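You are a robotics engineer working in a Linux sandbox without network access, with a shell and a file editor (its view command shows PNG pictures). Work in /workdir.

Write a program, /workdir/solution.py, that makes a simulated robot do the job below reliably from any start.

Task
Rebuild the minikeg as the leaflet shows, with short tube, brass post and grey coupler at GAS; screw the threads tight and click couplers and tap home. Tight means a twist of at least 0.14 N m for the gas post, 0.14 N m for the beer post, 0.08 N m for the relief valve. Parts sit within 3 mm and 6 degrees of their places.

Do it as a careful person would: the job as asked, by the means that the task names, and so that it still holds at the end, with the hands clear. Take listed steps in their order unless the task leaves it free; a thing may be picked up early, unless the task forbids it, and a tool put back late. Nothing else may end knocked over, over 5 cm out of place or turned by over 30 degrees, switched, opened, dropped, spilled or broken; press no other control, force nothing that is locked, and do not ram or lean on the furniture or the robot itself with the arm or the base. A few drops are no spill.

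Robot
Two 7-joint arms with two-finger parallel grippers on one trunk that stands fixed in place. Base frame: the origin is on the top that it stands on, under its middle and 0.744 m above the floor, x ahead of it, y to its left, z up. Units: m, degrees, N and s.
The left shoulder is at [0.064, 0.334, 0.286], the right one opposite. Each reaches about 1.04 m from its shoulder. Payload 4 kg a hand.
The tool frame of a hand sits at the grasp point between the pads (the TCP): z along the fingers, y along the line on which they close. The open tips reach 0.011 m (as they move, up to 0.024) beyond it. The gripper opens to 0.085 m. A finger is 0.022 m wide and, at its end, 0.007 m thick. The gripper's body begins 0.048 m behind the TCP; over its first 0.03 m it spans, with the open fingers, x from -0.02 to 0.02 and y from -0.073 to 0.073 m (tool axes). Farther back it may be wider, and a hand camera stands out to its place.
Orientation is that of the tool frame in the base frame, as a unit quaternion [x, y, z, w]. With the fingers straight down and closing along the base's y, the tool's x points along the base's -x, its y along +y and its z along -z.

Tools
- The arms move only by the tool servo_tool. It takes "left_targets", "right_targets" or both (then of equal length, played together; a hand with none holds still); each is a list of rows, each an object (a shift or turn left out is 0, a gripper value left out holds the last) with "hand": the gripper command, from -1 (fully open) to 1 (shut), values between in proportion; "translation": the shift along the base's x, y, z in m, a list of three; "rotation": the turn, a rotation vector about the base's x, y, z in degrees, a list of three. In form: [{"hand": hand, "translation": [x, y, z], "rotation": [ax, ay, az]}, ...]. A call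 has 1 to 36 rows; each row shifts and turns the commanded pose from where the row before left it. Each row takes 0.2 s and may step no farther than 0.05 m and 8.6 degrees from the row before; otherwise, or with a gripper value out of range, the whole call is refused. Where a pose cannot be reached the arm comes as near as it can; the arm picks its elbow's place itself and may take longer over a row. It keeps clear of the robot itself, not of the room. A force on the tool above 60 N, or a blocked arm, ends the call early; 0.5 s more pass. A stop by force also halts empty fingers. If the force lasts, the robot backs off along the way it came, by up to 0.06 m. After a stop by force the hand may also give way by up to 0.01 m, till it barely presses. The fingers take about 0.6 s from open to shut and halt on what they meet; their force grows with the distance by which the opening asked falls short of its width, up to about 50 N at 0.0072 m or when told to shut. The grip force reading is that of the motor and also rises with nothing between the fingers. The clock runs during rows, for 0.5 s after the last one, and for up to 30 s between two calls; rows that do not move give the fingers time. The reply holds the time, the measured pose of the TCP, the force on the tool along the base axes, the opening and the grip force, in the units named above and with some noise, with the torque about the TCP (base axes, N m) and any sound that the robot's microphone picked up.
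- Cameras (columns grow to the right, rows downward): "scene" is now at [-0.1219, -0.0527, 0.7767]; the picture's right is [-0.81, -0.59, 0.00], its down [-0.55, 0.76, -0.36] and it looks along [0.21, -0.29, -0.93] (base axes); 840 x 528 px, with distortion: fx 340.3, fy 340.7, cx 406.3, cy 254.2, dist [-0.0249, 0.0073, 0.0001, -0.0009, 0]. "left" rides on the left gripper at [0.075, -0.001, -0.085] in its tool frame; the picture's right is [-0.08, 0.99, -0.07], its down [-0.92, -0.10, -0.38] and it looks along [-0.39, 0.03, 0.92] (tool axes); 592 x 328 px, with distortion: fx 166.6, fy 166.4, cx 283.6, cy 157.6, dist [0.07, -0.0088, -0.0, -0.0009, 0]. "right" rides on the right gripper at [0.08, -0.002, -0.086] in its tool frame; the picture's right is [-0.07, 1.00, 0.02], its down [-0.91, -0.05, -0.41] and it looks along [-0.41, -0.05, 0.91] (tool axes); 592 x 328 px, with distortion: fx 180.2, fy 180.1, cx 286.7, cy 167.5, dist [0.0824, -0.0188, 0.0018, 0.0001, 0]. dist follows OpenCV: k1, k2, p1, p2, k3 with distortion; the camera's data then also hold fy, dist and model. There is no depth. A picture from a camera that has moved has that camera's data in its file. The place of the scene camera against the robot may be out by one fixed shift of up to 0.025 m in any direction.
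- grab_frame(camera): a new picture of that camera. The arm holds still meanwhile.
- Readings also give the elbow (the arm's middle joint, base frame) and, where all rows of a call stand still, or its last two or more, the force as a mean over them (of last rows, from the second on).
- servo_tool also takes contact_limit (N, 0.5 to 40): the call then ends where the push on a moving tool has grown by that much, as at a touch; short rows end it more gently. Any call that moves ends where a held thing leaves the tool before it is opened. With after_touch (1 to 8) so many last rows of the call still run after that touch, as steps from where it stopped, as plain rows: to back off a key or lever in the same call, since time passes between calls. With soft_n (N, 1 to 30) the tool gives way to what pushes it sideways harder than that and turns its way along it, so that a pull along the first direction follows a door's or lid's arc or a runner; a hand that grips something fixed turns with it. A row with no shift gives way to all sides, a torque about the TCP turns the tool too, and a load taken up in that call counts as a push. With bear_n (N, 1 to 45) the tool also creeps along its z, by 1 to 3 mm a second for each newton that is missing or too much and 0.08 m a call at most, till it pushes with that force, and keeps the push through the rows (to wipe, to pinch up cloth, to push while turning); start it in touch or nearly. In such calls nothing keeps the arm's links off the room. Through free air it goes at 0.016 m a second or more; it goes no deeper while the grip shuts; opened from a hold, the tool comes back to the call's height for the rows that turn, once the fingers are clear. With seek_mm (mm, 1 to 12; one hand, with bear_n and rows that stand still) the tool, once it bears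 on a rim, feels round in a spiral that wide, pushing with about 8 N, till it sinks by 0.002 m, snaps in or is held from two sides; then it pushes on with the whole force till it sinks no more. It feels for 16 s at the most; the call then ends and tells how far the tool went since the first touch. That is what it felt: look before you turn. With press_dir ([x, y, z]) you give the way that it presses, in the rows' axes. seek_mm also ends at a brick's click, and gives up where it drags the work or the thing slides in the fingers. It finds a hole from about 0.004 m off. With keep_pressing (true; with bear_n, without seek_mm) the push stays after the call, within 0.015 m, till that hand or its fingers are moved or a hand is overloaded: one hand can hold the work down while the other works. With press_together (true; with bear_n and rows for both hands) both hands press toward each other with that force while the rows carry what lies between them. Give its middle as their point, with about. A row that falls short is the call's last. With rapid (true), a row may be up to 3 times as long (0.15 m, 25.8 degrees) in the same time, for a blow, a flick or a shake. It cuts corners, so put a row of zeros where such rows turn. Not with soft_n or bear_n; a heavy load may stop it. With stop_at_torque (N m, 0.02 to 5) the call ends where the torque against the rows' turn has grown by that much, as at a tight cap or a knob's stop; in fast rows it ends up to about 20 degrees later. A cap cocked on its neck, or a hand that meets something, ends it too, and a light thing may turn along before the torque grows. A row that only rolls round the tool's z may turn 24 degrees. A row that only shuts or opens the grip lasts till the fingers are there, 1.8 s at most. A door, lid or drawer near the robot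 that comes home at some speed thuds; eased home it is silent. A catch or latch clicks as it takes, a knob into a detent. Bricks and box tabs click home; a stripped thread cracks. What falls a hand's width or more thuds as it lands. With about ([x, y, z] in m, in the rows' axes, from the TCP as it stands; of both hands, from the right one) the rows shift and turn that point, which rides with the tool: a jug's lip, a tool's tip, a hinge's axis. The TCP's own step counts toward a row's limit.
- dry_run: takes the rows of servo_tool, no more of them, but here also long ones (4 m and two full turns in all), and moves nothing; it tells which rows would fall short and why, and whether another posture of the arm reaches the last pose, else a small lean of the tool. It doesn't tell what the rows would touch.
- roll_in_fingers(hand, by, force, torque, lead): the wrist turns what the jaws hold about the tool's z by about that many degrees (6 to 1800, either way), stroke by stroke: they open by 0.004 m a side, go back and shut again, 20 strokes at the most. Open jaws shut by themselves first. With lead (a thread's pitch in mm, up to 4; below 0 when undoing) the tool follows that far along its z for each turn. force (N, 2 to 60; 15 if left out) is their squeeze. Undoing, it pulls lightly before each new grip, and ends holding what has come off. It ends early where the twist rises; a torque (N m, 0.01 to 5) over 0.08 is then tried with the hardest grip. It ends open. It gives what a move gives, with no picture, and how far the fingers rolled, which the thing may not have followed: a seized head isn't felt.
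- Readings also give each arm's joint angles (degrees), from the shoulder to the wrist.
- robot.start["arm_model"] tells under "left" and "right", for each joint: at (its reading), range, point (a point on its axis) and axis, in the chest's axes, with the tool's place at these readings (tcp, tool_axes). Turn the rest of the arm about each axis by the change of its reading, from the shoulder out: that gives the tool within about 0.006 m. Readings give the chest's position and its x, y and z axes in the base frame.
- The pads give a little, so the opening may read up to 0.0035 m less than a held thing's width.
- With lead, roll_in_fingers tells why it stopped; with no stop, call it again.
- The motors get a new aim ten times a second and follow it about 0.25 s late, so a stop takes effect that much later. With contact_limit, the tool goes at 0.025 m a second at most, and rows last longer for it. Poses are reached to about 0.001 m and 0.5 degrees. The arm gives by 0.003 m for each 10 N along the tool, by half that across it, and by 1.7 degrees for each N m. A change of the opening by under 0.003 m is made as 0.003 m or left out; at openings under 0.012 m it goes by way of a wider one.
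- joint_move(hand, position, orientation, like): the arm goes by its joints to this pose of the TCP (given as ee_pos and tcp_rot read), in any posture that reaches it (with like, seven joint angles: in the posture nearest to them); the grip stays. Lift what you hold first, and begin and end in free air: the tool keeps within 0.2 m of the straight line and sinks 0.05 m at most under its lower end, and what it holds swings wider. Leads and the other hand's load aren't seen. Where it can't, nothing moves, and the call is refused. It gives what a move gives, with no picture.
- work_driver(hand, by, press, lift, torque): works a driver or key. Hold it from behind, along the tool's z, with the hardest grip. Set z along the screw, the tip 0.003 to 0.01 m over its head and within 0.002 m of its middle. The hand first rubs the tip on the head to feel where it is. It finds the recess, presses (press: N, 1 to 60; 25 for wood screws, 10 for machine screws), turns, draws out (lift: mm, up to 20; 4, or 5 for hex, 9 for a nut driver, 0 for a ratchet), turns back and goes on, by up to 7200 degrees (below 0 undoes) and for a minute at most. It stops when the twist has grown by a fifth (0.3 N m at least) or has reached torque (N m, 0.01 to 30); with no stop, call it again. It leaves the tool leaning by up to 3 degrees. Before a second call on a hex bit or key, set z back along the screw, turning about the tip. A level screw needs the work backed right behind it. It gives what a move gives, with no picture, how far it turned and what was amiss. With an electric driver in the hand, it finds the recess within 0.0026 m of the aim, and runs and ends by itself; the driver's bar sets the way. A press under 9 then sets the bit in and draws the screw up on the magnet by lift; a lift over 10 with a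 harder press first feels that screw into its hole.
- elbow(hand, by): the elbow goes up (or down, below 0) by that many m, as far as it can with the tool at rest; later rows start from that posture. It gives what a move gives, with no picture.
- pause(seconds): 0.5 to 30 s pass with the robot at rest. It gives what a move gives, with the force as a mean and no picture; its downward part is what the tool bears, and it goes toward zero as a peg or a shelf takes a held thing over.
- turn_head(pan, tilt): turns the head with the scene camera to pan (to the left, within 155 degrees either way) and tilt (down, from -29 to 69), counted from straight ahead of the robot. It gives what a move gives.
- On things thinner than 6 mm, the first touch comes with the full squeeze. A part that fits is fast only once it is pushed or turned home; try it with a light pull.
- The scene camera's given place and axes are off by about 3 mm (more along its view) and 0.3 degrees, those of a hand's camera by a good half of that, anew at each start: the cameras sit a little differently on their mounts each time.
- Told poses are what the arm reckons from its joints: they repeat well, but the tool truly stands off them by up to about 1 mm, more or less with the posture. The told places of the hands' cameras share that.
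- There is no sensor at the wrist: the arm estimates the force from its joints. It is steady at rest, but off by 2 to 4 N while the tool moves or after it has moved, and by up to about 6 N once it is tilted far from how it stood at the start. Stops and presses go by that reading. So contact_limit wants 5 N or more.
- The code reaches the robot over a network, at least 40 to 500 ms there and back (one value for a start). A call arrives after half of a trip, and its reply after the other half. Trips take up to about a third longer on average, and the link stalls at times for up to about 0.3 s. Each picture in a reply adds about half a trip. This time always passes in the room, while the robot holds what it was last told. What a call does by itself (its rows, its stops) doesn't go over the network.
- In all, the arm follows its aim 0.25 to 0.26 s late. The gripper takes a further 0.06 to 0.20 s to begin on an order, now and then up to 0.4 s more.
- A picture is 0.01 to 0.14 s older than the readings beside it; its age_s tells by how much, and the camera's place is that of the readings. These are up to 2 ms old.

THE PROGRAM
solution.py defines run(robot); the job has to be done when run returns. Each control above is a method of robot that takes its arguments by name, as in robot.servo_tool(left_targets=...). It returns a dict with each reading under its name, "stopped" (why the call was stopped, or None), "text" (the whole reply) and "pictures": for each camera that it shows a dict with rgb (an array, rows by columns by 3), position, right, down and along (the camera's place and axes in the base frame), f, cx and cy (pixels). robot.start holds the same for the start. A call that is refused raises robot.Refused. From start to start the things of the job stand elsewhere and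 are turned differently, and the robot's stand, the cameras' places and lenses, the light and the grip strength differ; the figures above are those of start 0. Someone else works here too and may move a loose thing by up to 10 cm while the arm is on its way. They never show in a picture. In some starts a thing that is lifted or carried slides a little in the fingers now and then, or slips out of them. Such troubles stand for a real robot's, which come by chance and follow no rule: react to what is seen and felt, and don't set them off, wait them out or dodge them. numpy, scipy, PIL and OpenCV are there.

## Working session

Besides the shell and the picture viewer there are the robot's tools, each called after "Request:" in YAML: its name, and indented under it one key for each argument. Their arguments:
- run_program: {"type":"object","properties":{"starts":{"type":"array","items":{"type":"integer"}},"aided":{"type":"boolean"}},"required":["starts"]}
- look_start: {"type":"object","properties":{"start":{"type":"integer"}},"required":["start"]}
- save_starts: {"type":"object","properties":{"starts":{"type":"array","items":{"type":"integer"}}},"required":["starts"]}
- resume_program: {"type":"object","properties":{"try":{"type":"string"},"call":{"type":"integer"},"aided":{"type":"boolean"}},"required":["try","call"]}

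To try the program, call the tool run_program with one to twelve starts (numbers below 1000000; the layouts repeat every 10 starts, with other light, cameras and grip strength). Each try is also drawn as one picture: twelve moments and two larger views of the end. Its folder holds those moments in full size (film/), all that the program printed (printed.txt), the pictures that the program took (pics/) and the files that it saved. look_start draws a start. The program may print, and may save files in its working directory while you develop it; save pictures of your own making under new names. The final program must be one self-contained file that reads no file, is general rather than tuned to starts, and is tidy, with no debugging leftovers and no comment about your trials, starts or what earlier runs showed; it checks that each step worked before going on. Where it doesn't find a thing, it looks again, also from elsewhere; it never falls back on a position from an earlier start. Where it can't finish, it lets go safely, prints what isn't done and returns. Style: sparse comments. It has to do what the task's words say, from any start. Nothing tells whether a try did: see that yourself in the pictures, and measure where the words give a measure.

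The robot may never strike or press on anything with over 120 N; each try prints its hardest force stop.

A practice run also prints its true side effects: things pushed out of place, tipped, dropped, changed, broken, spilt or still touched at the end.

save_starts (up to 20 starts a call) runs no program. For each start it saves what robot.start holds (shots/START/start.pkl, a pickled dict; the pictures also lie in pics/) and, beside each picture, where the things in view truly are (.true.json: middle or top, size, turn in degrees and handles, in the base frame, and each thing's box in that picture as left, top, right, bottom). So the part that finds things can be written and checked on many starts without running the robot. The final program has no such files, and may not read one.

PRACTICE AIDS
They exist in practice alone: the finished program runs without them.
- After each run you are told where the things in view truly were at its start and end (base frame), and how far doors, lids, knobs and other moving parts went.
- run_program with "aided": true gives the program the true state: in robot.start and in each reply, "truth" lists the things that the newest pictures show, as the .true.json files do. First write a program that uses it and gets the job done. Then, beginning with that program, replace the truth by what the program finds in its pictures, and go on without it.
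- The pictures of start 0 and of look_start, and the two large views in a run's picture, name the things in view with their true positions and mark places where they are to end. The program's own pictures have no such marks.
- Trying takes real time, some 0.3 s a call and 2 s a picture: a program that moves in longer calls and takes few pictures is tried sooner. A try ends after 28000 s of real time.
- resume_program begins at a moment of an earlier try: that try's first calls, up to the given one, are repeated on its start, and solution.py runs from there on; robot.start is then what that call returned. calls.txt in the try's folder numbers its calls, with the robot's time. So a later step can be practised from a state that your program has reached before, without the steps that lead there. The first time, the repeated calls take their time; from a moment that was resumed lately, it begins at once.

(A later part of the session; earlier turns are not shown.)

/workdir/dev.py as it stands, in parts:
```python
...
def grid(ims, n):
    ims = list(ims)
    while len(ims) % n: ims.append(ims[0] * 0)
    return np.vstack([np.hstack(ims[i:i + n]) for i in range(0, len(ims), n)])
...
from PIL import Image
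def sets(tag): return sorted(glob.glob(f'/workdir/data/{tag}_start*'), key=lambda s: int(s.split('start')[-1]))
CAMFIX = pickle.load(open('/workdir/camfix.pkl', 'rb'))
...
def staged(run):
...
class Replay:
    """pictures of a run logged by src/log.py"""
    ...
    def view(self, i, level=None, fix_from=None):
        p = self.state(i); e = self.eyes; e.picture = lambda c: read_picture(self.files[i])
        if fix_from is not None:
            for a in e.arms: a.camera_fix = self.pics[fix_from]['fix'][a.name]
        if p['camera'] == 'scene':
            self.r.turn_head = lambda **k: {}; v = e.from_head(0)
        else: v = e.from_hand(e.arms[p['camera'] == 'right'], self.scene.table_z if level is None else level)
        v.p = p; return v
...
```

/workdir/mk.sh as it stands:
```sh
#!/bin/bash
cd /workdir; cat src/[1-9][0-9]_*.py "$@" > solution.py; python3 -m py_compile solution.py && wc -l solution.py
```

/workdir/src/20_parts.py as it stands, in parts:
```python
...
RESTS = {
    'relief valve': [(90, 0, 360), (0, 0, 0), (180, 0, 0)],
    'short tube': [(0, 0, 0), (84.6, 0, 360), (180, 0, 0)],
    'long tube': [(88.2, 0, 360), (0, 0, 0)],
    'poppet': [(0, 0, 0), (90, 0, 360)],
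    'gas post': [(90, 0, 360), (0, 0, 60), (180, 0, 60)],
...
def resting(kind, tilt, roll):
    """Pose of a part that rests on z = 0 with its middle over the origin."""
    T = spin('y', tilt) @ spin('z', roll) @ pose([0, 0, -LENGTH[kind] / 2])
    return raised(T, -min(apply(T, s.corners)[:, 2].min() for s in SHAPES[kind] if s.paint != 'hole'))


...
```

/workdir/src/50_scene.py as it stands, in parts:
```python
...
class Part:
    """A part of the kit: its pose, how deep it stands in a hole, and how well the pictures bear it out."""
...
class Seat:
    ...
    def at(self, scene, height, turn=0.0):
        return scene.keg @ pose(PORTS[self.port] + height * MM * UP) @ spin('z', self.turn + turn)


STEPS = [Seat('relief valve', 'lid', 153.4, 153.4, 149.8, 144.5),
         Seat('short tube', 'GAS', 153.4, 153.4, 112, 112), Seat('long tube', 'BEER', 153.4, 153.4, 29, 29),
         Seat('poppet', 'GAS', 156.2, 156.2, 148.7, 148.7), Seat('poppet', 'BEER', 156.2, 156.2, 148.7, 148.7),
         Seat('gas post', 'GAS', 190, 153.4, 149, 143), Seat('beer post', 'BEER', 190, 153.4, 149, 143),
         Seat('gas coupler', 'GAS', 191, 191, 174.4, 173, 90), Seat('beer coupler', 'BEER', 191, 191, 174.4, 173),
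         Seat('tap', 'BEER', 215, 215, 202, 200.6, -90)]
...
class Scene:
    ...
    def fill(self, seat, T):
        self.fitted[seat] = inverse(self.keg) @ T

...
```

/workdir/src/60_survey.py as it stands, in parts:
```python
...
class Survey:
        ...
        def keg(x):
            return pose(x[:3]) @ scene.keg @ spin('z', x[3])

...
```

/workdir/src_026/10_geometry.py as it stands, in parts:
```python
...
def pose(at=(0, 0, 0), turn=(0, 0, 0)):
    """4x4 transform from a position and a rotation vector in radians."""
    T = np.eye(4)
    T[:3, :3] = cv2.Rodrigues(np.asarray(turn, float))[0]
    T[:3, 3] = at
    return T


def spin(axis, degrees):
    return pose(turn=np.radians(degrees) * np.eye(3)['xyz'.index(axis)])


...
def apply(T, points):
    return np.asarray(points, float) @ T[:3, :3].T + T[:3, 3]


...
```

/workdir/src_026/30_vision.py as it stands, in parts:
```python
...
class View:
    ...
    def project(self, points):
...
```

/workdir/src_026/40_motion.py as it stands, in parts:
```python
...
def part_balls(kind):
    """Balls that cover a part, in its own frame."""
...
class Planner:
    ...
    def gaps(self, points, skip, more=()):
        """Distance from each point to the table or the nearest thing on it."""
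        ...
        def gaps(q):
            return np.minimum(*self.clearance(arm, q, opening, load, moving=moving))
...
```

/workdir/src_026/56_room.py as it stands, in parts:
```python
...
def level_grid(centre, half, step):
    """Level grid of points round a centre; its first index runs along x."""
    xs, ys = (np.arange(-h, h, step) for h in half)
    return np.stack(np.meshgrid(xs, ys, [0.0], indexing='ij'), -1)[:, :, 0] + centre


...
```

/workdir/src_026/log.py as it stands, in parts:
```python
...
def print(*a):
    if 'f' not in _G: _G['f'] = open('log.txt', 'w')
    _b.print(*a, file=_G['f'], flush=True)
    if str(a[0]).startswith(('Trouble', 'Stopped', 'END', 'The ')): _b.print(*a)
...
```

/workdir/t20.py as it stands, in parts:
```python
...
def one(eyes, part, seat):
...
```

```bash
cd /workdir && cat > t44.py <<'E'
from t20 import *
# parts on the keg top / leaning tube
rng=np.random.default_rng(int(sys.argv[1]))
for run in sets('016')[int(sys.argv[1])::2]:
    out=[]
    for k in rng.permutation(10)[:6]:
        r,eyes=staged(run); sc=eyes.scene; seat=STEPS[k]
        for s in STEPS[:k+1]:
            sc.loose.remove([p for p in sc.loose if p.kind==s.kind][0])
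            if s!=seat: sc.fill(s,s.at(sc,s.home))
        for _ in range(500):
            tilt,roll,_=[x for x in RESTS[seat.kind] if 60<x[0]<120][0]
            a=rng.uniform(0,7); d=.07*rng.uniform()**.5
            part=Part(seat.kind,sc.keg@pose([d*np.cos(a),d*np.sin(a),.1405])@spin('z',rng.uniform(0,360))@resting(seat.kind,tilt,roll))
            b=part_balls(seat.kind)
            if (eyes.planner.gaps(apply(part.T,b[:,:3]),())-b[:,3]).min()>-.003: break
        else: continue
        sc.loose.append(part); out.append(one(eyes,part,seat).replace('^',''))
    print(run[-2:],' | '.join(out),flush=True)
E
(timeout 280 python t20.py 0 > o0.txt 2>&1 & timeout 280 python t20.py 1 > o1.txt 2>&1; wait); cat o0.txt o1.txt | cut -c1-260; (timeout 280 python t44.py 0 > o0.txt 2>&1 & timeout 280 python t44.py 1 > o1.txt 2>&1; wait); cat o0.txt o1.txt
```

```text
30 relief: r110 r60 r0/120 | shortt: r0 | longtu: l0 | poppet: r0 | poppet: l0 | gaspos: r60 r0/120 | beerpo: r120 r60 r0/120 | gascou: r63 r0 Pr5,r7,r9 | beerco: r114 r64 r0 | tap: l0 Pl0,l2,l1 309 15
32 relief: r70 r60 r0/120 | shortt: r0 | longtu: r0 | poppet: r0 | poppet: r0 | gaspos: r110 r60 r0/120 | beerpo: r60 r0/120 | gascou: r64 r0 Pr0,r2,r1 | beerco: r64 r0 | tap: r0 Pr0,r2,r4 280 14
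34 relief: r60 r0/120 | shortt: r60 | longtu: r0 | poppet: r0 | poppet: r0 | gaspos: r60 r0/120 | beerpo: r60 r0/120 | gascou: r64 r0 Pr0,r2,r1 | beerco: r74 r64 r0 | tap: r0 Pr0,r2,r1 256 14
36 relief: r90 r60 r0/120 | shortt: r0 | longtu: r0 | poppet: r0 | poppet: r0 | gaspos: r60 r0/120 | beerpo: l60 l0/120 | gascou: r114 r63 l0 Pr5,r7,r9 | beerco: r64 r0 | tap: r0 Pr5,r6,r8 290 16
38 relief: r60 r0/120 | shortt: r0 | longtu: r0 | poppet: r0 | poppet: r0 | gaspos: r60 r0/120 | beerpo: r60 r0/120 | gascou: r63 r0 Pr0,r2,r1 | beerco: l64 r0 | tap: r0 Pr0,r2,r1 274 14
31 relief: r50 r0/120 | shortt: r0 | longtu: r0 | poppet: r0 | poppet: r0 | gaspos: r110 l60 l0/120 | beerpo: r100 r60 r0/120 | gascou: r64 r0 Pr0,r2,r1 | beerco: r64 r0 | tap: r0 Pr0,r2,r1 271 15
33 relief: r135! r60 r0/120 | shortt: r15 | longtu: l0 | poppet: r80 | poppet: l15 | gaspos: l30! r0/120 | beerpo: l70 r60 r0/120 | gascou: r104 r63 r0 Pr0,r2,r1 | beerco: l64 l0 | tap: r0 Pr5,r6,r7 405 18
35 relief: l90 l60 l0/120 | shortt: r0 | longtu: r0 | poppet: r0 | poppet: r0 | gaspos: l60 l0/120 | beerpo: r60 l0/120 | gascou: r64 l0 Pl1,l0,l5 | beerco: r64 l0 | tap: r0 Pr0,r2,r4 355 14
37 relief: r90! r60 r0/120 | shortt: r0 | longtu: r0 | poppet: r0 | poppet: r0 | gaspos: l60 r0/120 | beerpo: r100 r60 r0/120 | gascou: r63 r0 Pr5,r6,r7 | beerco: r64 r0 | tap: r0 Pr0,r1,r2 261 16
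39 relief: r60 r0/120 | shortt: r0 | longtu: r0 | poppet: r0 | poppet: r0 | gaspos: r60 r0/120 | beerpo: r60 l0/120 | gascou: r64 r0 Pr5,r7,r6 | beerco: r124 r54 r0 | tap: r0 Pr0,r2,r4 263 15
30 poppet: r70 | beerpo: l120 l60 l0/120 | longtu: l58 | gascou: l104 r64 r0 | poppet: r70 | gaspos: l105! l60 r0/120
32 gascou: r63 r0 | shortt: l55 | relief: r60 r0/120 | tap: l90 l0 | gaspos: l90 r60 r0/120 | beerco: NO WAY TO PICK IT UP
34 poppet: l70 | tap: r90 r0 | shortt: r65 | relief: l60 r0/120 | beerpo: r100 r60 r0/120 | poppet: r70
36 gaspos: r60 r0/120 | beerpo: r45! l0/120 | tap: l90! l0 | poppet: r110 r90 | relief: r60 r0/120 | shortt: r75
38 poppet: r70 | beerpo: r100 r60 r0/120 | shortt: l55 | gascou: r54 r0 | tap: l90 r0 | beerco: r54! r0
31 beerco: l34! r0 | poppet: r90 | gascou: r124 r63 r0 | relief: r60 r0/120 | shortt: l65! | longtu: r58
33 beerpo: l100 l60 l0/120 | gascou: r63 r0 | longtu: r88 | poppet: l60! | tap: r135! r90 r0 | gaspos: l80 r60 r0/120
35 poppet: r70 | poppet: l30! | gascou: l94 r64 l0 | shortt: r65 | beerco: l154! l64 l0 | beerpo: l60 l0/120
37 shortt: r55 | tap: l90 r0 | gascou: l63 r0 | poppet: r80 | poppet: r70 | longtu: r68
39 relief: l120 l60 l0/120 | gascou: l124 l63 r0 | gaspos: r60 r0/120 | shortt: l65 | longtu: r58 | poppet: r30!
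```

```bash
cd /workdir && ./mk.sh src/log.py && python -c "import solution"
```

```text
2431 solution.py
```

Request:
run_program:
  starts: [80,81,82,83,84]

```text
start 80: the program ran to its end; ended at 1126 s after 485 calls; force stops 0; side effects: hb relief on the floor; picture: runs/027_start80/film.png
truly, at the start (base frame, m): party minikeg middle [0.229, -0.302, 0.074], turned 93.0 degrees; short dip tube middle [0.399, -0.039, 0.018], turned 142.0 degrees; poppet middle [0.22, -0.729, 0.017], turned -68.0 degrees; long dip tube middle [0.104, -0.127, 0.064], turned 119.0 degrees; poppet middle [0.143, -0.079, 0.05], turned -162.0 degrees; gas post middle [0.285, -0.021, 0.009], turned 136.0 degrees; gas coupler middle [0.333, -0.595, 0.009], turned -132.0 degrees; beer post middle [0.362, -0.512, 0.009], turned 157.0 degrees; beer coupler middle [0.286, -0.472, 0.012], turned 132.0 degrees; relief valve middle [0.358, -0.386, 0.006], turned -67.0 degrees; keg tap middle [0.198, -0.043, 0.058], turned 51.0 degrees; low oak block middle [0.177, -0.631, 0.006], turned 54.0 degrees
truly, at the end (base frame, m): party minikeg middle [0.229, -0.302, 0.074], turned 93.0 degrees; short dip tube middle [0.399, -0.039, 0.018], turned 142.0 degrees; poppet middle [0.22, -0.729, 0.017], turned -68.0 degrees; long dip tube middle [0.104, -0.127, 0.064], turned 119.0 degrees; poppet middle [0.143, -0.079, 0.05], turned -162.0 degrees; gas post middle [0.285, -0.021, 0.009], turned 136.0 degrees; gas coupler middle [0.333, -0.595, 0.009], turned -132.0 degrees; beer post middle [0.362, -0.512, 0.009], turned 157.0 degrees; beer coupler middle [0.286, -0.472, 0.012], turned 132.0 degrees; keg tap middle [0.198, -0.043, 0.058], turned 51.0 degrees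; low oak block middle [0.177, -0.631, 0.006], turned 54.0 degrees; leaflet middle [-0.113, -0.64, 0.129], turned 85.0 degrees
Trouble with the relief valve: it has slipped out of the hand
Stopped: the relief valve is not in sight. Not fitted: relief valve (lid), short tube (GAS), long tube (BEER), poppet (GAS), poppet (BEER), gas post (GAS), beer post (BEER), gas coupler (GAS), beer coupler (BEER), tap (BEER)
END t=1126 calls 485 pics 121 cpu 164 rss 495

start 81: the program ran to its end; ended at 1616 s after 701 calls; force stops 0; side effects: hb gas tube on the floor; picture: runs/027_start81/film.png
truly, at the start (base frame, m): party minikeg middle [0.305, -0.256, 0.07], turned -64.0 degrees; short dip tube middle [0.271, -0.548, 0.014], turned 42.0 degrees; poppet middle [0.346, -0.613, 0.013], turned -1.0 degrees; long dip tube middle [0.187, 0.004, 0.06], turned 29.0 degrees; poppet middle [0.224, 0.054, 0.046], turned -93.0 degrees; gas post middle [0.317, -0.086, 0.005], turned -164.0 degrees; gas coupler middle [0.229, -0.516, 0.005], turned -96.0 degrees; beer post middle [0.333, -0.511, 0.005], turned 151.0 degrees; beer coupler middle [0.409, -0.007, 0.008], turned -40.0 degrees; keg tap middle [0.277, 0.092, 0.054], turned 54.0 degrees; low oak block middle [0.123, -0.575, 0.002], turned 122.0 degrees; high oak block middle [0.224, 0.054, 0.012], turned 54.0 degrees
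truly, at the end (base frame, m): party minikeg middle [0.305, -0.256, 0.07], turned -64.0 degrees; poppet middle [0.346, -0.613, 0.013], turned -1.0 degrees; long dip tube middle [0.187, 0.004, 0.06], turned 29.0 degrees; poppet middle [0.224, 0.054, 0.046], turned -93.0 degrees; gas post middle [0.317, -0.086, 0.005], turned -164.0 degrees; gas coupler middle [0.229, -0.516, 0.005], turned -96.0 degrees; beer post middle [0.333, -0.511, 0.005], turned 151.0 degrees; beer coupler middle [0.409, -0.007, 0.008], turned -40.0 degrees; relief valve middle [0.276, -0.27, 0.152], turned 144.0 degrees; keg tap middle [0.277, 0.092, 0.054], turned 54.0 degrees; low oak block middle [0.123, -0.575, 0.002], turned 122.0 degrees
Trouble with the relief valve: it has slipped out of the hand
Stopped: the short tube is not in sight. Not fitted: short tube (GAS), long tube (BEER), poppet (GAS), poppet (BEER), gas post (GAS), beer post (BEER), gas coupler (GAS), beer coupler (BEER), tap (BEER)
END t=1616 calls 701 pics 191 cpu 194 rss 463

start 82: the program ran to its end; ended at 1834 s after 731 calls; force stops 0; side effects: none; picture: runs/027_start82/film.png
truly, at the start (base frame, m): party minikeg middle [0.292, -0.299, 0.073], turned 107.0 degrees; short dip tube middle [0.278, -0.547, 0.018], turned -153.0 degrees; poppet middle [0.222, -0.738, 0.016], turned -128.0 degrees; long dip tube middle [0.192, -0.117, 0.063], turned 99.0 degrees; poppet middle [0.162, -0.062, 0.049], turned -154.0 degrees; gas post middle [0.308, -0.474, 0.009], turned 142.0 degrees; gas coupler middle [0.354, -0.558, 0.008], turned -134.0 degrees; beer post middle [0.311, -0.028, 0.009], turned -65.0 degrees; beer coupler middle [0.303, 0.054, 0.011], turned 33.0 degrees; relief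 valve middle [0.143, -0.46, 0.006], turned 125.0 degrees; keg tap middle [0.15, 0.002, 0.057], turned 119.0 degrees; low oak block middle [0.148, -0.623, 0.026], turned 59.0 degrees; leaflet middle [-0.075, -0.602, 0.128], turned 94.0 degrees
truly, at the end (base frame, m): party minikeg middle [0.293, -0.299, 0.073], turned 107.0 degrees; poppet middle [0.276, -0.244, 0.165], turned -107.0 degrees; poppet middle [0.31, -0.354, 0.165], turned -113.0 degrees; gas post middle [0.31, -0.354, 0.163], turned -157.0 degrees; gas coupler middle [0.301, -0.357, 0.19], turned 106.0 degrees; beer post middle [0.276, -0.244, 0.163], turned -170.0 degrees; beer coupler middle [0.276, -0.244, 0.19], turned -109.0 degrees; relief valve middle [0.324, -0.29, 0.155], turned 92.0 degrees; keg tap middle [0.295, -0.238, 0.232], turned 107.0 degrees; low oak block middle [0.148, -0.623, 0.026], turned 59.0 degrees; leaflet middle [-0.075, -0.602, 0.128], turned 94.0 degrees
END t=1833 calls 731 pics 129 cpu 152 rss 460

start 83: the program ran to its end; ended at 2184 s after 1103 calls; force stops 0; side effects: none; picture: runs/027_start83/film.png
truly, at the start (base frame, m): party minikeg middle [0.22, -0.076, 0.077], turned -103.0 degrees; short dip tube middle [0.138, 0.267, 0.021], turned -143.0 degrees; poppet middle [0.162, 0.225, 0.005], turned 93.0 degrees; long dip tube middle [0.221, -0.327, 0.067], turned -170.0 degrees; poppet middle [0.251, -0.381, 0.053], turned 23.0 degrees; gas post middle [0.034, 0.098, 0.012], turned -1.0 degrees; gas coupler middle [0.012, 0.212, 0.012], turned -31.0 degrees; beer post middle [0.007, -0.158, 0.012], turned -6.0 degrees; beer coupler middle [0.133, -0.262, 0.015], turned -6.0 degrees; relief valve middle [0.189, 0.086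, 0.009], turned -126.0 degrees; keg tap middle [0.263, -0.445, 0.061], turned -61.0 degrees; leaflet middle [0.487, 0.192, 0.132], turned -90.0 degrees; high oak block middle [0.251, -0.381, 0.019], turned -61.0 degrees
truly, at the end (base frame, m): party minikeg middle [0.218, -0.076, 0.077], turned -103.0 degrees; gas post middle [0.231, -0.019, 0.166], turned -67.0 degrees; gas coupler middle [0.24, -0.022, 0.194], turned -104.0 degrees; beer post middle [0.205, -0.132, 0.166], turned -88.0 degrees; beer coupler middle [0.205, -0.132, 0.194], turned 153.0 degrees; relief valve middle [0.187, -0.069, 0.159], turned 114.0 degrees; keg tap middle [0.186, -0.128, 0.236], turned -102.0 degrees; high oak block middle [0.251, -0.381, 0.019], turned -62.0 degrees
Trouble with the relief valve: it has slipped out of the hand
Trouble with the gas post: it has slipped out of the hand
Trouble with the beer post: it has slipped out of the hand
Trouble with the gas coupler: it has slipped out of the hand
END t=2184 calls 1103 pics 194 cpu 201 rss 483

start 84: the program ran to its end; ended at 1455 s after 721 calls; force stops 0; side effects: none; picture: runs/027_start84/film.png
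truly, at the start (base frame, m): party minikeg middle [0.276, -0.274, 0.073], turned -146.0 degrees; short dip tube middle [0.043, -0.439, 0.018], turned 72.0 degrees; poppet middle [0.407, -0.655, 0.016], turned 46.0 degrees; long dip tube middle [0.224, -0.08, 0.063], turned -140.0 degrees; poppet middle [0.214, -0.019, 0.049], turned -127.0 degrees; gas post middle [0.334, -0.049, 0.009], turned 22.0 degrees; gas coupler middle [0.288, -0.459, 0.009], turned -175.0 degrees; beer post middle [0.403, -0.465, 0.009], turned -64.0 degrees; beer coupler middle [0.182, 0.114, 0.011], turned 117.0 degrees; relief valve middle [0.441, -0.543, 0.006], turned -101.0 degrees; keg tap middle [0.225, 0.045, 0.057], turned 99.0 degrees; low oak block middle [0.212, -0.61, 0.006], turned 147.0 degrees; high oak block middle [0.214, -0.019, 0.016], turned 99.0 degrees
truly, at the end (base frame, m): party minikeg middle [0.276, -0.274, 0.073], turned -146.0 degrees; poppet middle [0.229, -0.306, 0.165], turned 143.0 degrees; long dip tube middle [0.228, -0.306, 0.088], turned -153.0 degrees; poppet middle [0.324, -0.242, 0.165], turned 149.0 degrees; gas post middle [0.324, -0.241, 0.163], turned -107.0 degrees; gas coupler middle [0.329, -0.249, 0.19], turned -148.0 degrees; beer post middle [0.228, -0.306, 0.163], turned 130.0 degrees; beer coupler middle [0.228, -0.306, 0.19], turned -106.0 degrees; relief valve middle [0.258, -0.247, 0.155], turned -75.0 degrees; keg tap middle [0.217, -0.289, 0.233], turned -147.0 degrees; low oak block middle [0.212, -0.61, 0.006], turned 147.0 degrees; leaflet middle [-0.03, -0.689, 0.128], turned 87.0 degrees
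END t=1455 calls 721 pics 125 cpu 115 rss 484
```

```bash
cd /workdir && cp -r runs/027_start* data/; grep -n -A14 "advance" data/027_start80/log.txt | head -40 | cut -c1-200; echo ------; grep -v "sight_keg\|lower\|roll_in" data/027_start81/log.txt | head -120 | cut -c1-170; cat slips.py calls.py
```

```text
26:advance t=422 n=175 pic=48 relief valve lid
27-  pick t=422 n=175 pic=48 relief valve right slant 110 open 34 q [-25.  39.   0. 121. -23.  37. -23.]
28-    confirm t=437 n=180 pic=48 
29-      confirm -> moved [-0.1  0.1 -0. ] 
30-      sag -> -0.3
31-  set_down t=444 n=186 pic=50 
32-      [188 joint_move] heard: thud, thud | stopped (right hand): the held thing left the tool; the commanded pose is now the measured one
33-Trouble with the relief valve: it has slipped out of the hand
34-recover t=448 n=188 pic=50 
35-  set_down t=450 n=189 pic=50 
36:advance t=450 n=189 pic=50 relief valve lid
37-    busy_sites t=456 n=195 pic=53 [ 374.2 -190.6   -3.9] 0.16 ['relief valve']
38-      busy_sites -> [0.37, 0.36, 0.36]
39-    examine t=456 n=195 pic=53 [ 229.  -302.   138.1] 0.000 promise 1.05
40-      examine -> None
41-    busy_sites t=491 n=216 pic=62 [ 374.2 -190.6   -3.9] 0.32 ['relief valve']
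42-      busy_sites -> [0.72, 0.64, 0.52]
43-    examine t=491 n=216 pic=62 [ 133.  -386.1   -3.9] 0.000 promise 0.72
44-      examine -> None
45-    examine t=504 n=222 pic=64 [ 124.  -266.1   -3.9] 0.000 promise 0.64
46-      examine -> None
47-    examine t=522 n=230 pic=66 [  88.  -194.1   -3.9] 0.000 promise 0.52
48-      examine -> None
49-    examine t=547 n=241 pic=68 [ 322.  -347.1   -3.9] 0.000 promise 0.37
50-      examine -> None
------
calibrate t=19 n=11 pic=3 
    touch -> 146.0 seen 145.9
  calibrate -> [ 305.3 -255.5   -7.4] -63.8  [0.4 0.7 2.5] [ 0.  -0.  -0.1] [-0.8  0.9 -1.6] [0.1 0.  0.1]
busy_sites t=218 n=99 pic=25 [ 305.3 -255.5   -7.4] 0.51 ['relief valve', 'short tube', 'long tube', 'poppet', 'poppet', 'gas post', 'beer post', 'gas coupler', 'beer cou
  busy_sites -> [1.15, 1.15, 1.15, 1.15, 1.15, 1.15, 1.15, 1.15, 1.15, 0.94, 0.62, 0.62]
  examine t=218 n=99 pic=25 [187.1   4.6  31.3] 0.036 promise 2.00
    examine -> long tube [187.4   3.8  59.3] tilt 0 share 0.64 ev 105 
  examine t=234 n=104 pic=27 [224.   54.5  31.3] 0.036 promise 2.00
    examine -> poppet [223.3  53.7  44.5] tilt 0 share 0.66 ev 60 
  examine t=240 n=108 pic=29 [260.8 104.4  31.3] 0.036 promise 2.00
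    examine -> tap [260.1 103.8  53.7] tilt 0 share 0.54 ev 140 
  examine t=246 n=112 pic=31 [401.5   5.4  -7.4] 0.000 promise 1.15
    examine -> beer coupler [408.7  -6.7   7.8] tilt 94 share 0.64 ev 208 
  examine t=253 n=117 pic=33 [335.5 -78.6  -7.4] 0.000 promise 1.15
    examine -> gas post [316.9 -85.5   6.3] tilt 90 share 0.70 ev 265 
  examine t=270 n=123 pic=35 [ 119.5 -402.6   -7.4] 0.000 promise 1.15
    examine -> relief valve [ 111.3 -400.5    2.5] tilt 90 share 0.65 ev 85 
  examine t=287 n=129 pic=37 [ 221.5 -492.6   -7.4] 0.000 promise 1.15
    examine -> gas coupler [ 232.3 -507.4    8.8] tilt 93 share 0.61 ev 253 
  examine t=305 n=135 pic=39 [ 281.5 -543.6   -7.4] 0.000 promise 1.15
    examine -> short tube [ 271.7 -548.    14.2] tilt 0 share 0.56 ev 96 
  examine t=317 n=140 pic=41 [ 323.5 -504.6   -7.4] 0.000 promise 1.15
    examine -> beer post [ 332.8 -510.6    5.8] tilt 90 share 0.63 ev 234 
  examine t=329 n=145 pic=43 [ 344.5 -612.6   -7.4] 0.000 promise 1.15
    examine -> poppet [ 346.3 -613.2   13.2] tilt 0 share 0.57 ev 68 
advance t=341 n=150 pic=45 relief valve lid
  pick t=341 n=150 pic=45 relief valve right slant 50 open 34 q [-17.  48.   0. 138.  16.  35.  -2.]
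    confirm t=353 n=153 pic=45 
      confirm -> moved [-0.9  0.3 -0. ] 
      sag -> 0.6
  set_down t=362 n=159 pic=47 
advance t=384 n=171 pic=47 relief valve lid
    examine t=384 n=171 pic=47 [ 246.  -745.1   -7.4] 0.000 promise 2.00
      examine -> relief valve [ 246.8 -744.8    6.9] tilt 0 share 0.67 ev 108 
  pick t=394 n=176 pic=49 relief valve right slant 0 open 34 q [-66.  42.   0. 104.   0.  34.  30.]
    confirm t=399 n=178 pic=49 
      confirm -> moved [ 0.3 -0.1 -0. ] 
      sag -> 1.1
  fit t=408 n=184 pic=51 
      [186 joint_move] heard: thud | stopped (right hand): the held thing left the tool; the commanded pose is now the measured one
Trouble with the relief valve: it has slipped out of the hand
recover t=411 n=186 pic=51 
  set_down t=412 n=187 pic=51 
advance t=412 n=187 pic=51 relief valve lid
    busy_sites t=419 n=193 pic=54 [ 320.3 -655.5   -7.4] 0.16 ['relief valve']
      busy_sites -> [0.83, 0.35]
    examine t=419 n=193 pic=54 [ 124.  -575.3   11.1] 0.000 promise 1.03
      examine -> None
    busy_sites t=460 n=216 pic=64 [ 320.3 -655.5   -7.4] 0.32 ['relief valve']
      busy_sites -> [0.52, 0.49, 0.48]
    examine t=460 n=216 pic=64 [ 371.5 -669.6   -7.4] 0.000 promise 0.83
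      [219 joint_move] heard: thud, thud, thud
      examine -> None
    examine t=466 n=220 pic=66 [ 326.5 -633.6   -7.4] 0.000 promise 0.52
      examine -> None
    examine t=472 n=224 pic=68 [ 125.5 -393.6   -7.4] 0.000 promise 0.49
      examine -> None
    examine t=480 n=228 pic=70 [ 296.5 -597.6   -7.4] 0.000 promise 0.48
      examine -> None
    examine t=486 n=232 pic=72 [ 245.5 -561.6   -7.4] 0.000 promise 0.35
      examine -> None
    busy_sites t=688 n=333 pic=98 [  67.5 -250.6   -7.4] 0.8 ['relief valve']
      busy_sites -> [1.15, 0.84, 0.79, 0.76]
    examine t=688 n=333 pic=98 [ 248.5 -642.6   -7.4] 0.000 promise 1.15
      examine -> relief valve [ 246.2 -644.9    2.6] tilt 90 share 0.62 ev 105 
  pick t=702 n=337 pic=100 relief valve right slant 60 open 34 q [-73.  51.   0.  95. -16.  61. -18.]
    confirm t=712 n=339 pic=100 
      confirm -> moved [ 0.4 -0.2 -0. ] 
      sag -> 0.4
  set_down t=720 n=345 pic=102 
advance t=742 n=357 pic=102 relief valve lid
    examine t=742 n=357 pic=102 [ 271.7 -548.    -7.4] 0.000 promise 2.00
      examine -> None
    examine t=754 n=362 pic=104 [ 246.2 -745.1   -7.4] 0.000 promise 2.00
      examine -> relief valve [ 245.3 -745.7    6.8] tilt 0 share 0.69 ev 104 
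    busy_sites t=774 n=375 pic=110 [ 271.7 -548.    -7.4] 0.16 ['short tube']
      busy_sites -> [0.33, 0.31]
    examine t=774 n=375 pic=110 [ 124.  -575.4   11.2] 0.000 promise 1.09
      examine -> None
    busy_sites t=813 n=395 pic=119 [ 271.7 -548.    -7.4] 0.32 ['short tube']
      busy_sites -> [0.4, 0.38, 0.37]
    examine t=813 n=395 pic=119 [ 122.5 -393.6   -7.4] 0.000 promise 0.40
      examine -> None
    examine t=841 n=408 pic=123 [ 140.5 -681.6   -7.4] 0.000 promise 0.38
      examine -> None
    examine t=859 n=416 pic=126 [ 206.5 -543.6   -7.4] 0.000 promise 0.37
      examine -> None
    examine t=868 n=420 pic=128 [ 326.5 -546.6   -7.4] 0.000 promise 0.33
      examine -> None
    examine t=885 n=429 pic=132 [ 374.5 -522.6   -7.4] 0.000 promise 0.31
      examine -> None
    busy_sites t=1119 n=537 pic=158 [  67.5 -250.6   -7.4] 0.8 ['short tube']
      busy_sites -> [1.15, 0.91, 0.89, 0.76]
    examine t=1119 n=537 pic=158 [-222.5  419.4   -7.4] 0.000 promise 1.15
    examine t=1154 n=545 pic=160 [-237.5  242.4   -7.4] 0.000 promise 0.91
    examine t=1192 n=558 pic=162 [-243.5  182.4   -7.4] 0.000 promise 0.89
    examine t=1230 n=573 pic=164 [223.4  53.9  32.1] 0.000 promise 0.80
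      examine -> None
    examine t=1252 n=582 pic=166 [ 305.3 -255.5  134.6] 0.000 promise 0.80
      examine -> None
    examine t=1289 n=595 pic=170 [ 276.6 -269.6  142.4] 0.000 promise 0.80
      examine -> None
    examine t=1313 n=603 pic=174 [  91.1 -522.7   11.1] 0.016 promise 0.80
      examine -> None
    examine t=1340 n=612 pic=176 [ 123.7 -575.5   11.1] 0.016 promise 0.80
      examine -> None
    examine t=1346 n=616 pic=178 [ 123.7 -575.5   11.1] 0.000 promise 0.80
      examine -> None
    examine t=1361 n=624 pic=182 [ 156.2 -628.2   11.1] 0.016 promise 0.80
      examine -> None
    examine t=1370 n=628 pic=184 [-252.5   47.4   -7.4] 0.000 promise 0.76
  pick t=1409 n=644 pic=186 relief valve right slant 0 open 34 q [ -66.   42.    0.  104.    0.   34. -120.]
    confirm t=1429 n=651 pic=186 
      confirm -> moved [ 0.  -0.1 -0. ] 
      sag -> 0.6
  fit t=1437 n=657 pic=188 
      sag -> 2.7
    screw t=1457 n=672 pic=190 
    fit -> 
advance t=1609 n=698 pic=191 short tube GAS
from dev import *
for tag in sys.argv[1:]:
  for run in sets(tag):
    if not os.path.exists(run+'/rec.pkl'): continue
    rec=pickle.load(open(run+'/rec.pkl','rb')); calls=rec.get('calls',[]); pics=rec['pics']; picks=0
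    for i,(n,c,a,tg,r) in enumerate(calls):
        if c=='grab_frame' and tg.endswith('pick/confirm'): picks+=1
        if r.get('stopped') and 'left the tool' in r['stopped']:
            h=a.get('hand') or ('left' if 'left_targets' in a else 'right')
            j=[k for k in range(i) if calls[k][2].get(h+'_targets')==[{'hand':1.0}]][-1]; g=calls[j][4]
            p=[p for p in pics if p['n']<n][-1]; L=p['load'][h]
            print(run[-11:],'pick#',picks,L and L['kind'],'dt %.1f..%.1f'%(calls[i-1][4].get('clock',g['clock'])-g['clock'],r['clock']-g['clock']),'moved',(np.array(r[h+'_ee_pos'])-g[h+'_ee_pos'])*1000,'w',r[h+'_gripper_width'],r.get('heard'),c)
import pickle, sys, numpy as np
np.set_printoptions(precision=1, suppress=True, linewidth=220)
rec = pickle.load(open(f'data/{sys.argv[1]}/rec.pkl', 'rb'))
for n, c, a, tag, r in rec['calls']:
    if any(int(s.split('-')[0]) <= n <= int(s.split('-')[-1]) for s in sys.argv[2:]):
        h = a.get('hand') or a.get('camera') or ('left' if 'left_targets' in a else 'right'); rows = a.get(h + '_targets', [])
        if h + '_ee_pos' not in r: print(n, c); continue
        sh = sum((np.array(w.get('translation', [0, 0, 0.])) for w in rows), np.zeros(3)) * 1000
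        print(n, c[:5], h[0], len(rows), sh, {k: v for k, v in a.items() if k in ('contact_limit', 'bear_n', 'by')} or '', 'hand' if rows and 'hand' in rows[0] else '', 't', r['clock'], np.array(r[h + '_ee_pos']) * 1000, 'F', np.array(r[h + '_ft_force']), 'Tq', np.array(r[h + '_ft_torque']) * 100, 'w %.1f' % (r[h + '_gripper_width'] * 1000), r.get('heard') or '', (r['stopped'] or '')[:50])
```

View /workdir/runs/027_start81/film.png

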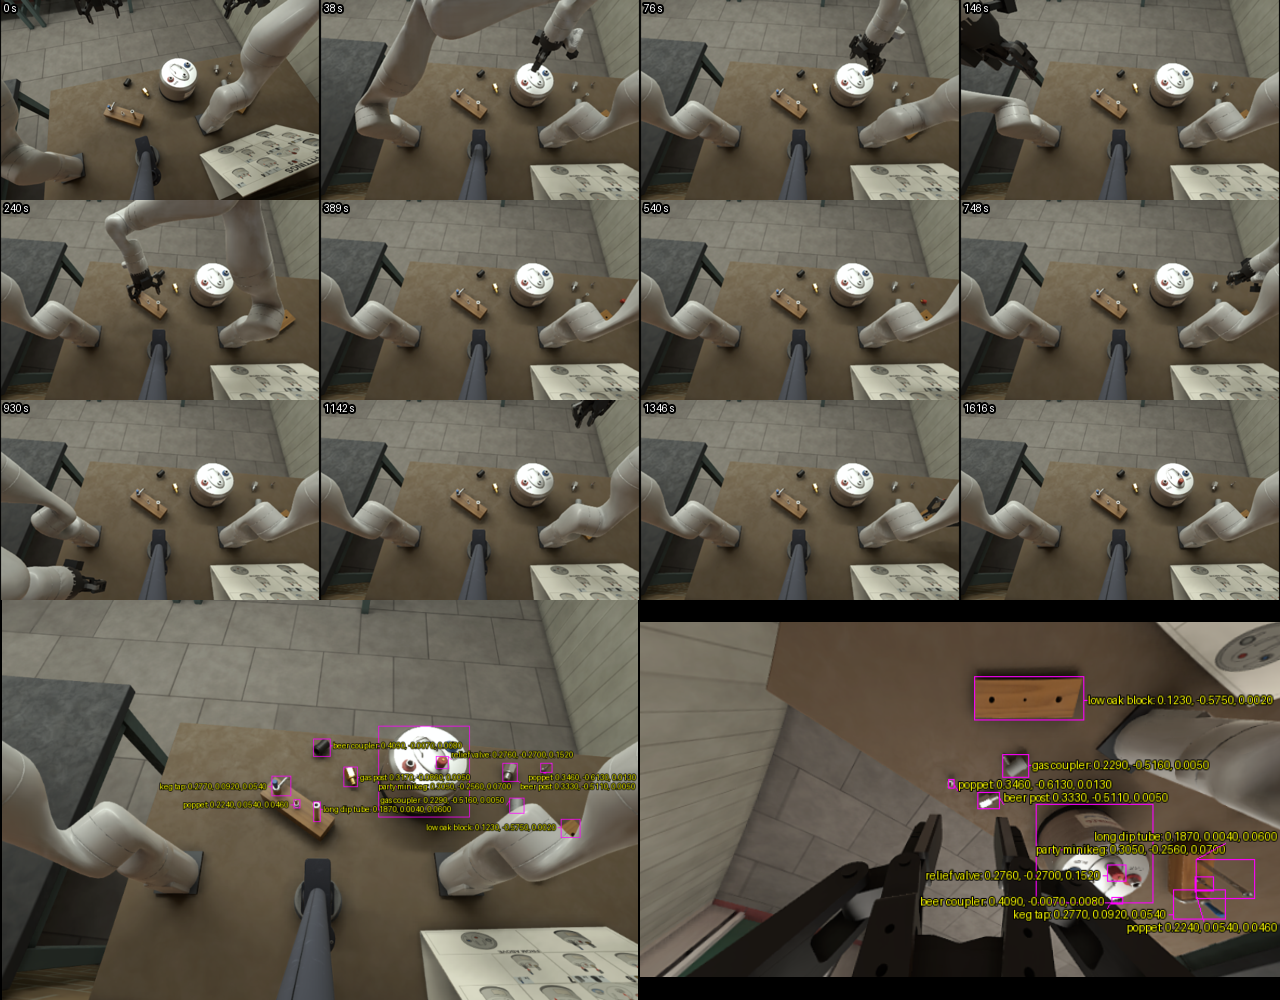

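```bash
cd /workdir && python slips.py 018 019 020 023 024 025 026 027; python calls.py 027_start80 183-190; python calls.py 027_start81 182-188 214-221; cat > t45.py <<'E'
from dev import *
R=Replay('/workdir/data/'+sys.argv[1]); L=[]; c=np.array(eval(sys.argv[3]))
for i in eval(sys.argv[2]):
    v=R.view(i); g=level_grid([*c,R.scene.table_z+.01],(.22,.22),.0012); uv=v.project(g).astype(np.float32)
    im=cv2.remap(v.rgb[...,::-1].copy(),uv,None,cv2.INTER_LINEAR).astype(np.uint8); cv2.putText(im,f"{i} t{v.p['read']['clock']:.0f}",(3,14),0,.5,(0,255,255),1); L.append(im)
cv2.imwrite('v/a.png',grid(L,5))
E
python t45.py 027_start81 "range(50,70)" "(.28,-.62)"
```

```text
019_start44 pick# 12 gas coupler dt 0.0..4.0 moved [ 53.7  82.2 112.9] w 0.0 thud joint_move
019_start44 pick# 16 None dt 0.0..1.8 moved [-0.2 -0.1 69.2] w 0.0 None servo_tool
020_start46 pick# 13 gas coupler dt 0.0..1.8 moved [ 0.2  0.5 65.8] w 0.0 None servo_tool
023_start43 pick# 2 relief valve dt 6.6..9.6 moved [121.2 -52.4  67. ] w 0.0 None joint_move
024_start48 pick# 14 beer coupler dt 4.0..5.9 moved [  41.1 -453.7  216.4] w 0.0 thud joint_move
024_start53 pick# 5 long tube dt 0.0..1.8 moved [ 0.1 -0.6 62.5] w 0.0 None servo_tool
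025_start61 pick# 15 gas coupler dt 10.1..12.1 moved [ 86.2 734.2 318. ] w 0.0 thud, thud joint_move
025_start61 pick# 17 beer coupler dt 0.0..2.1 moved [ 0.   1.  70.1] w 0.0132 None servo_tool
025_start64 pick# 12 poppet dt 12.7..14.5 moved [ -90.6 -200.5  205.8] w 0.0 None joint_move
026_start73 pick# 6 poppet dt 0.0..23.4 moved [  68.2 -303.4  272.4] w 0.0 thud joint_move
026_start76 pick# 1 relief valve dt 4.4..6.9 moved [ -15.7 -250.9   21.1] w 0.0 None servo_tool
026_start79 pick# 4 long tube dt 0.0..2.4 moved [-0.4 -0.3 70.3] w 0.0 thud servo_tool
026_start79 pick# 16 beer coupler dt 2.5..4.6 moved [ 5.8 22.8 72.9] w 0.0 None joint_move
027_start80 pick# 1 relief valve dt 3.9..5.7 moved [ 12.2 201.4 111.8] w 0.0 thud, thud joint_move
027_start81 pick# 2 relief valve dt 3.7..5.5 moved [ 77.8  92.7 142.4] w 0.0 thud joint_move
027_start83 pick# 2 relief valve dt 6.9..8.5 moved [55.6 22.3 65. ] w 0.0 None joint_move
027_start83 pick# 10 gas post dt 1.5..3.3 moved [ 36.3  -4.3 109.9] w 0.0 thud joint_move
027_start83 pick# 16 beer post dt 0.0..2.0 moved [-0.1 -0.1 70.4] w 0.0 None servo_tool
027_start83 pick# 16 beer post dt 2.0..2.6 moved [-0.4 -0.5 87.4] w 0.0 None servo_tool
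027_start83 pick# 20 gas coupler dt 4.9..7.4 moved [ -42.1 -116.4  127.6] w 0.0 None joint_move
183 servo r 12 [  0.   0. -70.] {'contact_limit': 10}  t 441.4 [ 359.4 -389.3   24.3] F [-0.3  0.  -0.5] Tq [-3. -1.  8.] w 33.7  
184 servo r 1 [0. 0. 0.]  hand t 442.6 [ 359.4 -389.3   24.4] F [-0.2  0.  -0.4] Tq [-4.  0.  7.] w 20.0  
185 grab_frame
186 servo r 4 [ 0.  0. 70.]   t 444.5 [ 359.3 -389.9   95.3] F [ 0.  -0.4 -0.1] Tq [-9. -5. -4.] w 20.0  
187 joint r 0 [0. 0. 0.]   t 446.5 [ 399.7 -278.1  193.9] F [ 0.1  0.6 -0.3] Tq [-4. -8. -4.] w 20.0  
188 joint r 0 [0. 0. 0.]   t 448.3 [ 371.6 -187.9  136.2] F [-2.  -0.8 -1.3] Tq [ 13. -26.  -7.] w 0.0 thud, thud stopped (right hand): the held thing left the tool
189 servo r 3 [ 0.  0. 50.]   t 449.6 [ 374.2 -190.6  187.2] F [ 0.   0.  -0.7] Tq [ -2.  -1. -17.] w 0.0  
190 joint r 0 [0. 0. 0.]   t 451.6 [ 373.9 -190.9  186. ] F [ 0.7 -1.6  0.3] Tq [-1. 10. -3.] w 0.0  
182 servo r 1 [0. 0. 0.]  hand t 405.6 [ 246.7 -744.8   29.1] F [ 0.9 -1.2  1.2] Tq [41. 19. 28.] w 20.0  
183 grab_frame
184 servo r 4 [ 0.  0. 70.]   t 407.7 [ 246.8 -744.6   99.4] F [-0.1 -0.3 -1.6] Tq [-11.  10.  10.] w 20.0  
185 joint r 0 [0. 0. 0.]   t 409.3 [ 247.3 -744.3  149.1] F [-0.2  0.3 -2.1] Tq [-20.  19.  10.] w 20.0  
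186 joint r 0 [0. 0. 0.]   t 411.1 [ 324.5 -652.1  171.5] F [-0.2  0.9 -0.7] Tq [-4. -1. 27.] w 0.0 thud stopped (right hand): the held thing left the tool
187 servo r 3 [ 0.  0. 50.]   t 412.5 [ 320.3 -655.5  221.4] F [ 0.1  0.2 -2.7] Tq [-8.  7.  5.] w 0.0  
188 joint r 0 [0. 0. 0.]   t 414.1 [ 320.5 -655.5  181.9] F [-0.7  0.  -2.6] Tq [-3.  4. 19.] w 0.0  
214 joint r 0 [0. 0. 0.]   t 456.4 [ 278.9 -650.4  206.8] F [-2.1  0.  -0.5] Tq [ -2. -32.  21.] w 0.0  
215 joint r 0 [0. 0. 0.]   t 459.9 [ 220.2 -454.9  182. ] F [ 0.1  0.1 -1.5] Tq [ 2. -5. 18.] w 0.0  
216 grab_frame
217 joint r 0 [0. 0. 0.]   t 463.6 [ 355.6 -640.2  104.9] F [-0.6  0.2 -1.7] Tq [-7.  6. 38.] w 0.0  
218 grab_frame
219 joint r 0 [0. 0. 0.]   t 466.2 [ 372.5 -651.7   81.4] F [ 0.5  0.  -0.6] Tq [-8. 33. 29.] w 0.0 thud, thud, thud 
220 grab_frame
221 joint r 0 [0. 0. 0.]   t 469.9 [ 327.3 -599.7  105.5] F [ 0.1  0.1 -1.9] Tq [12. 21. 22.] w 0.0  
```

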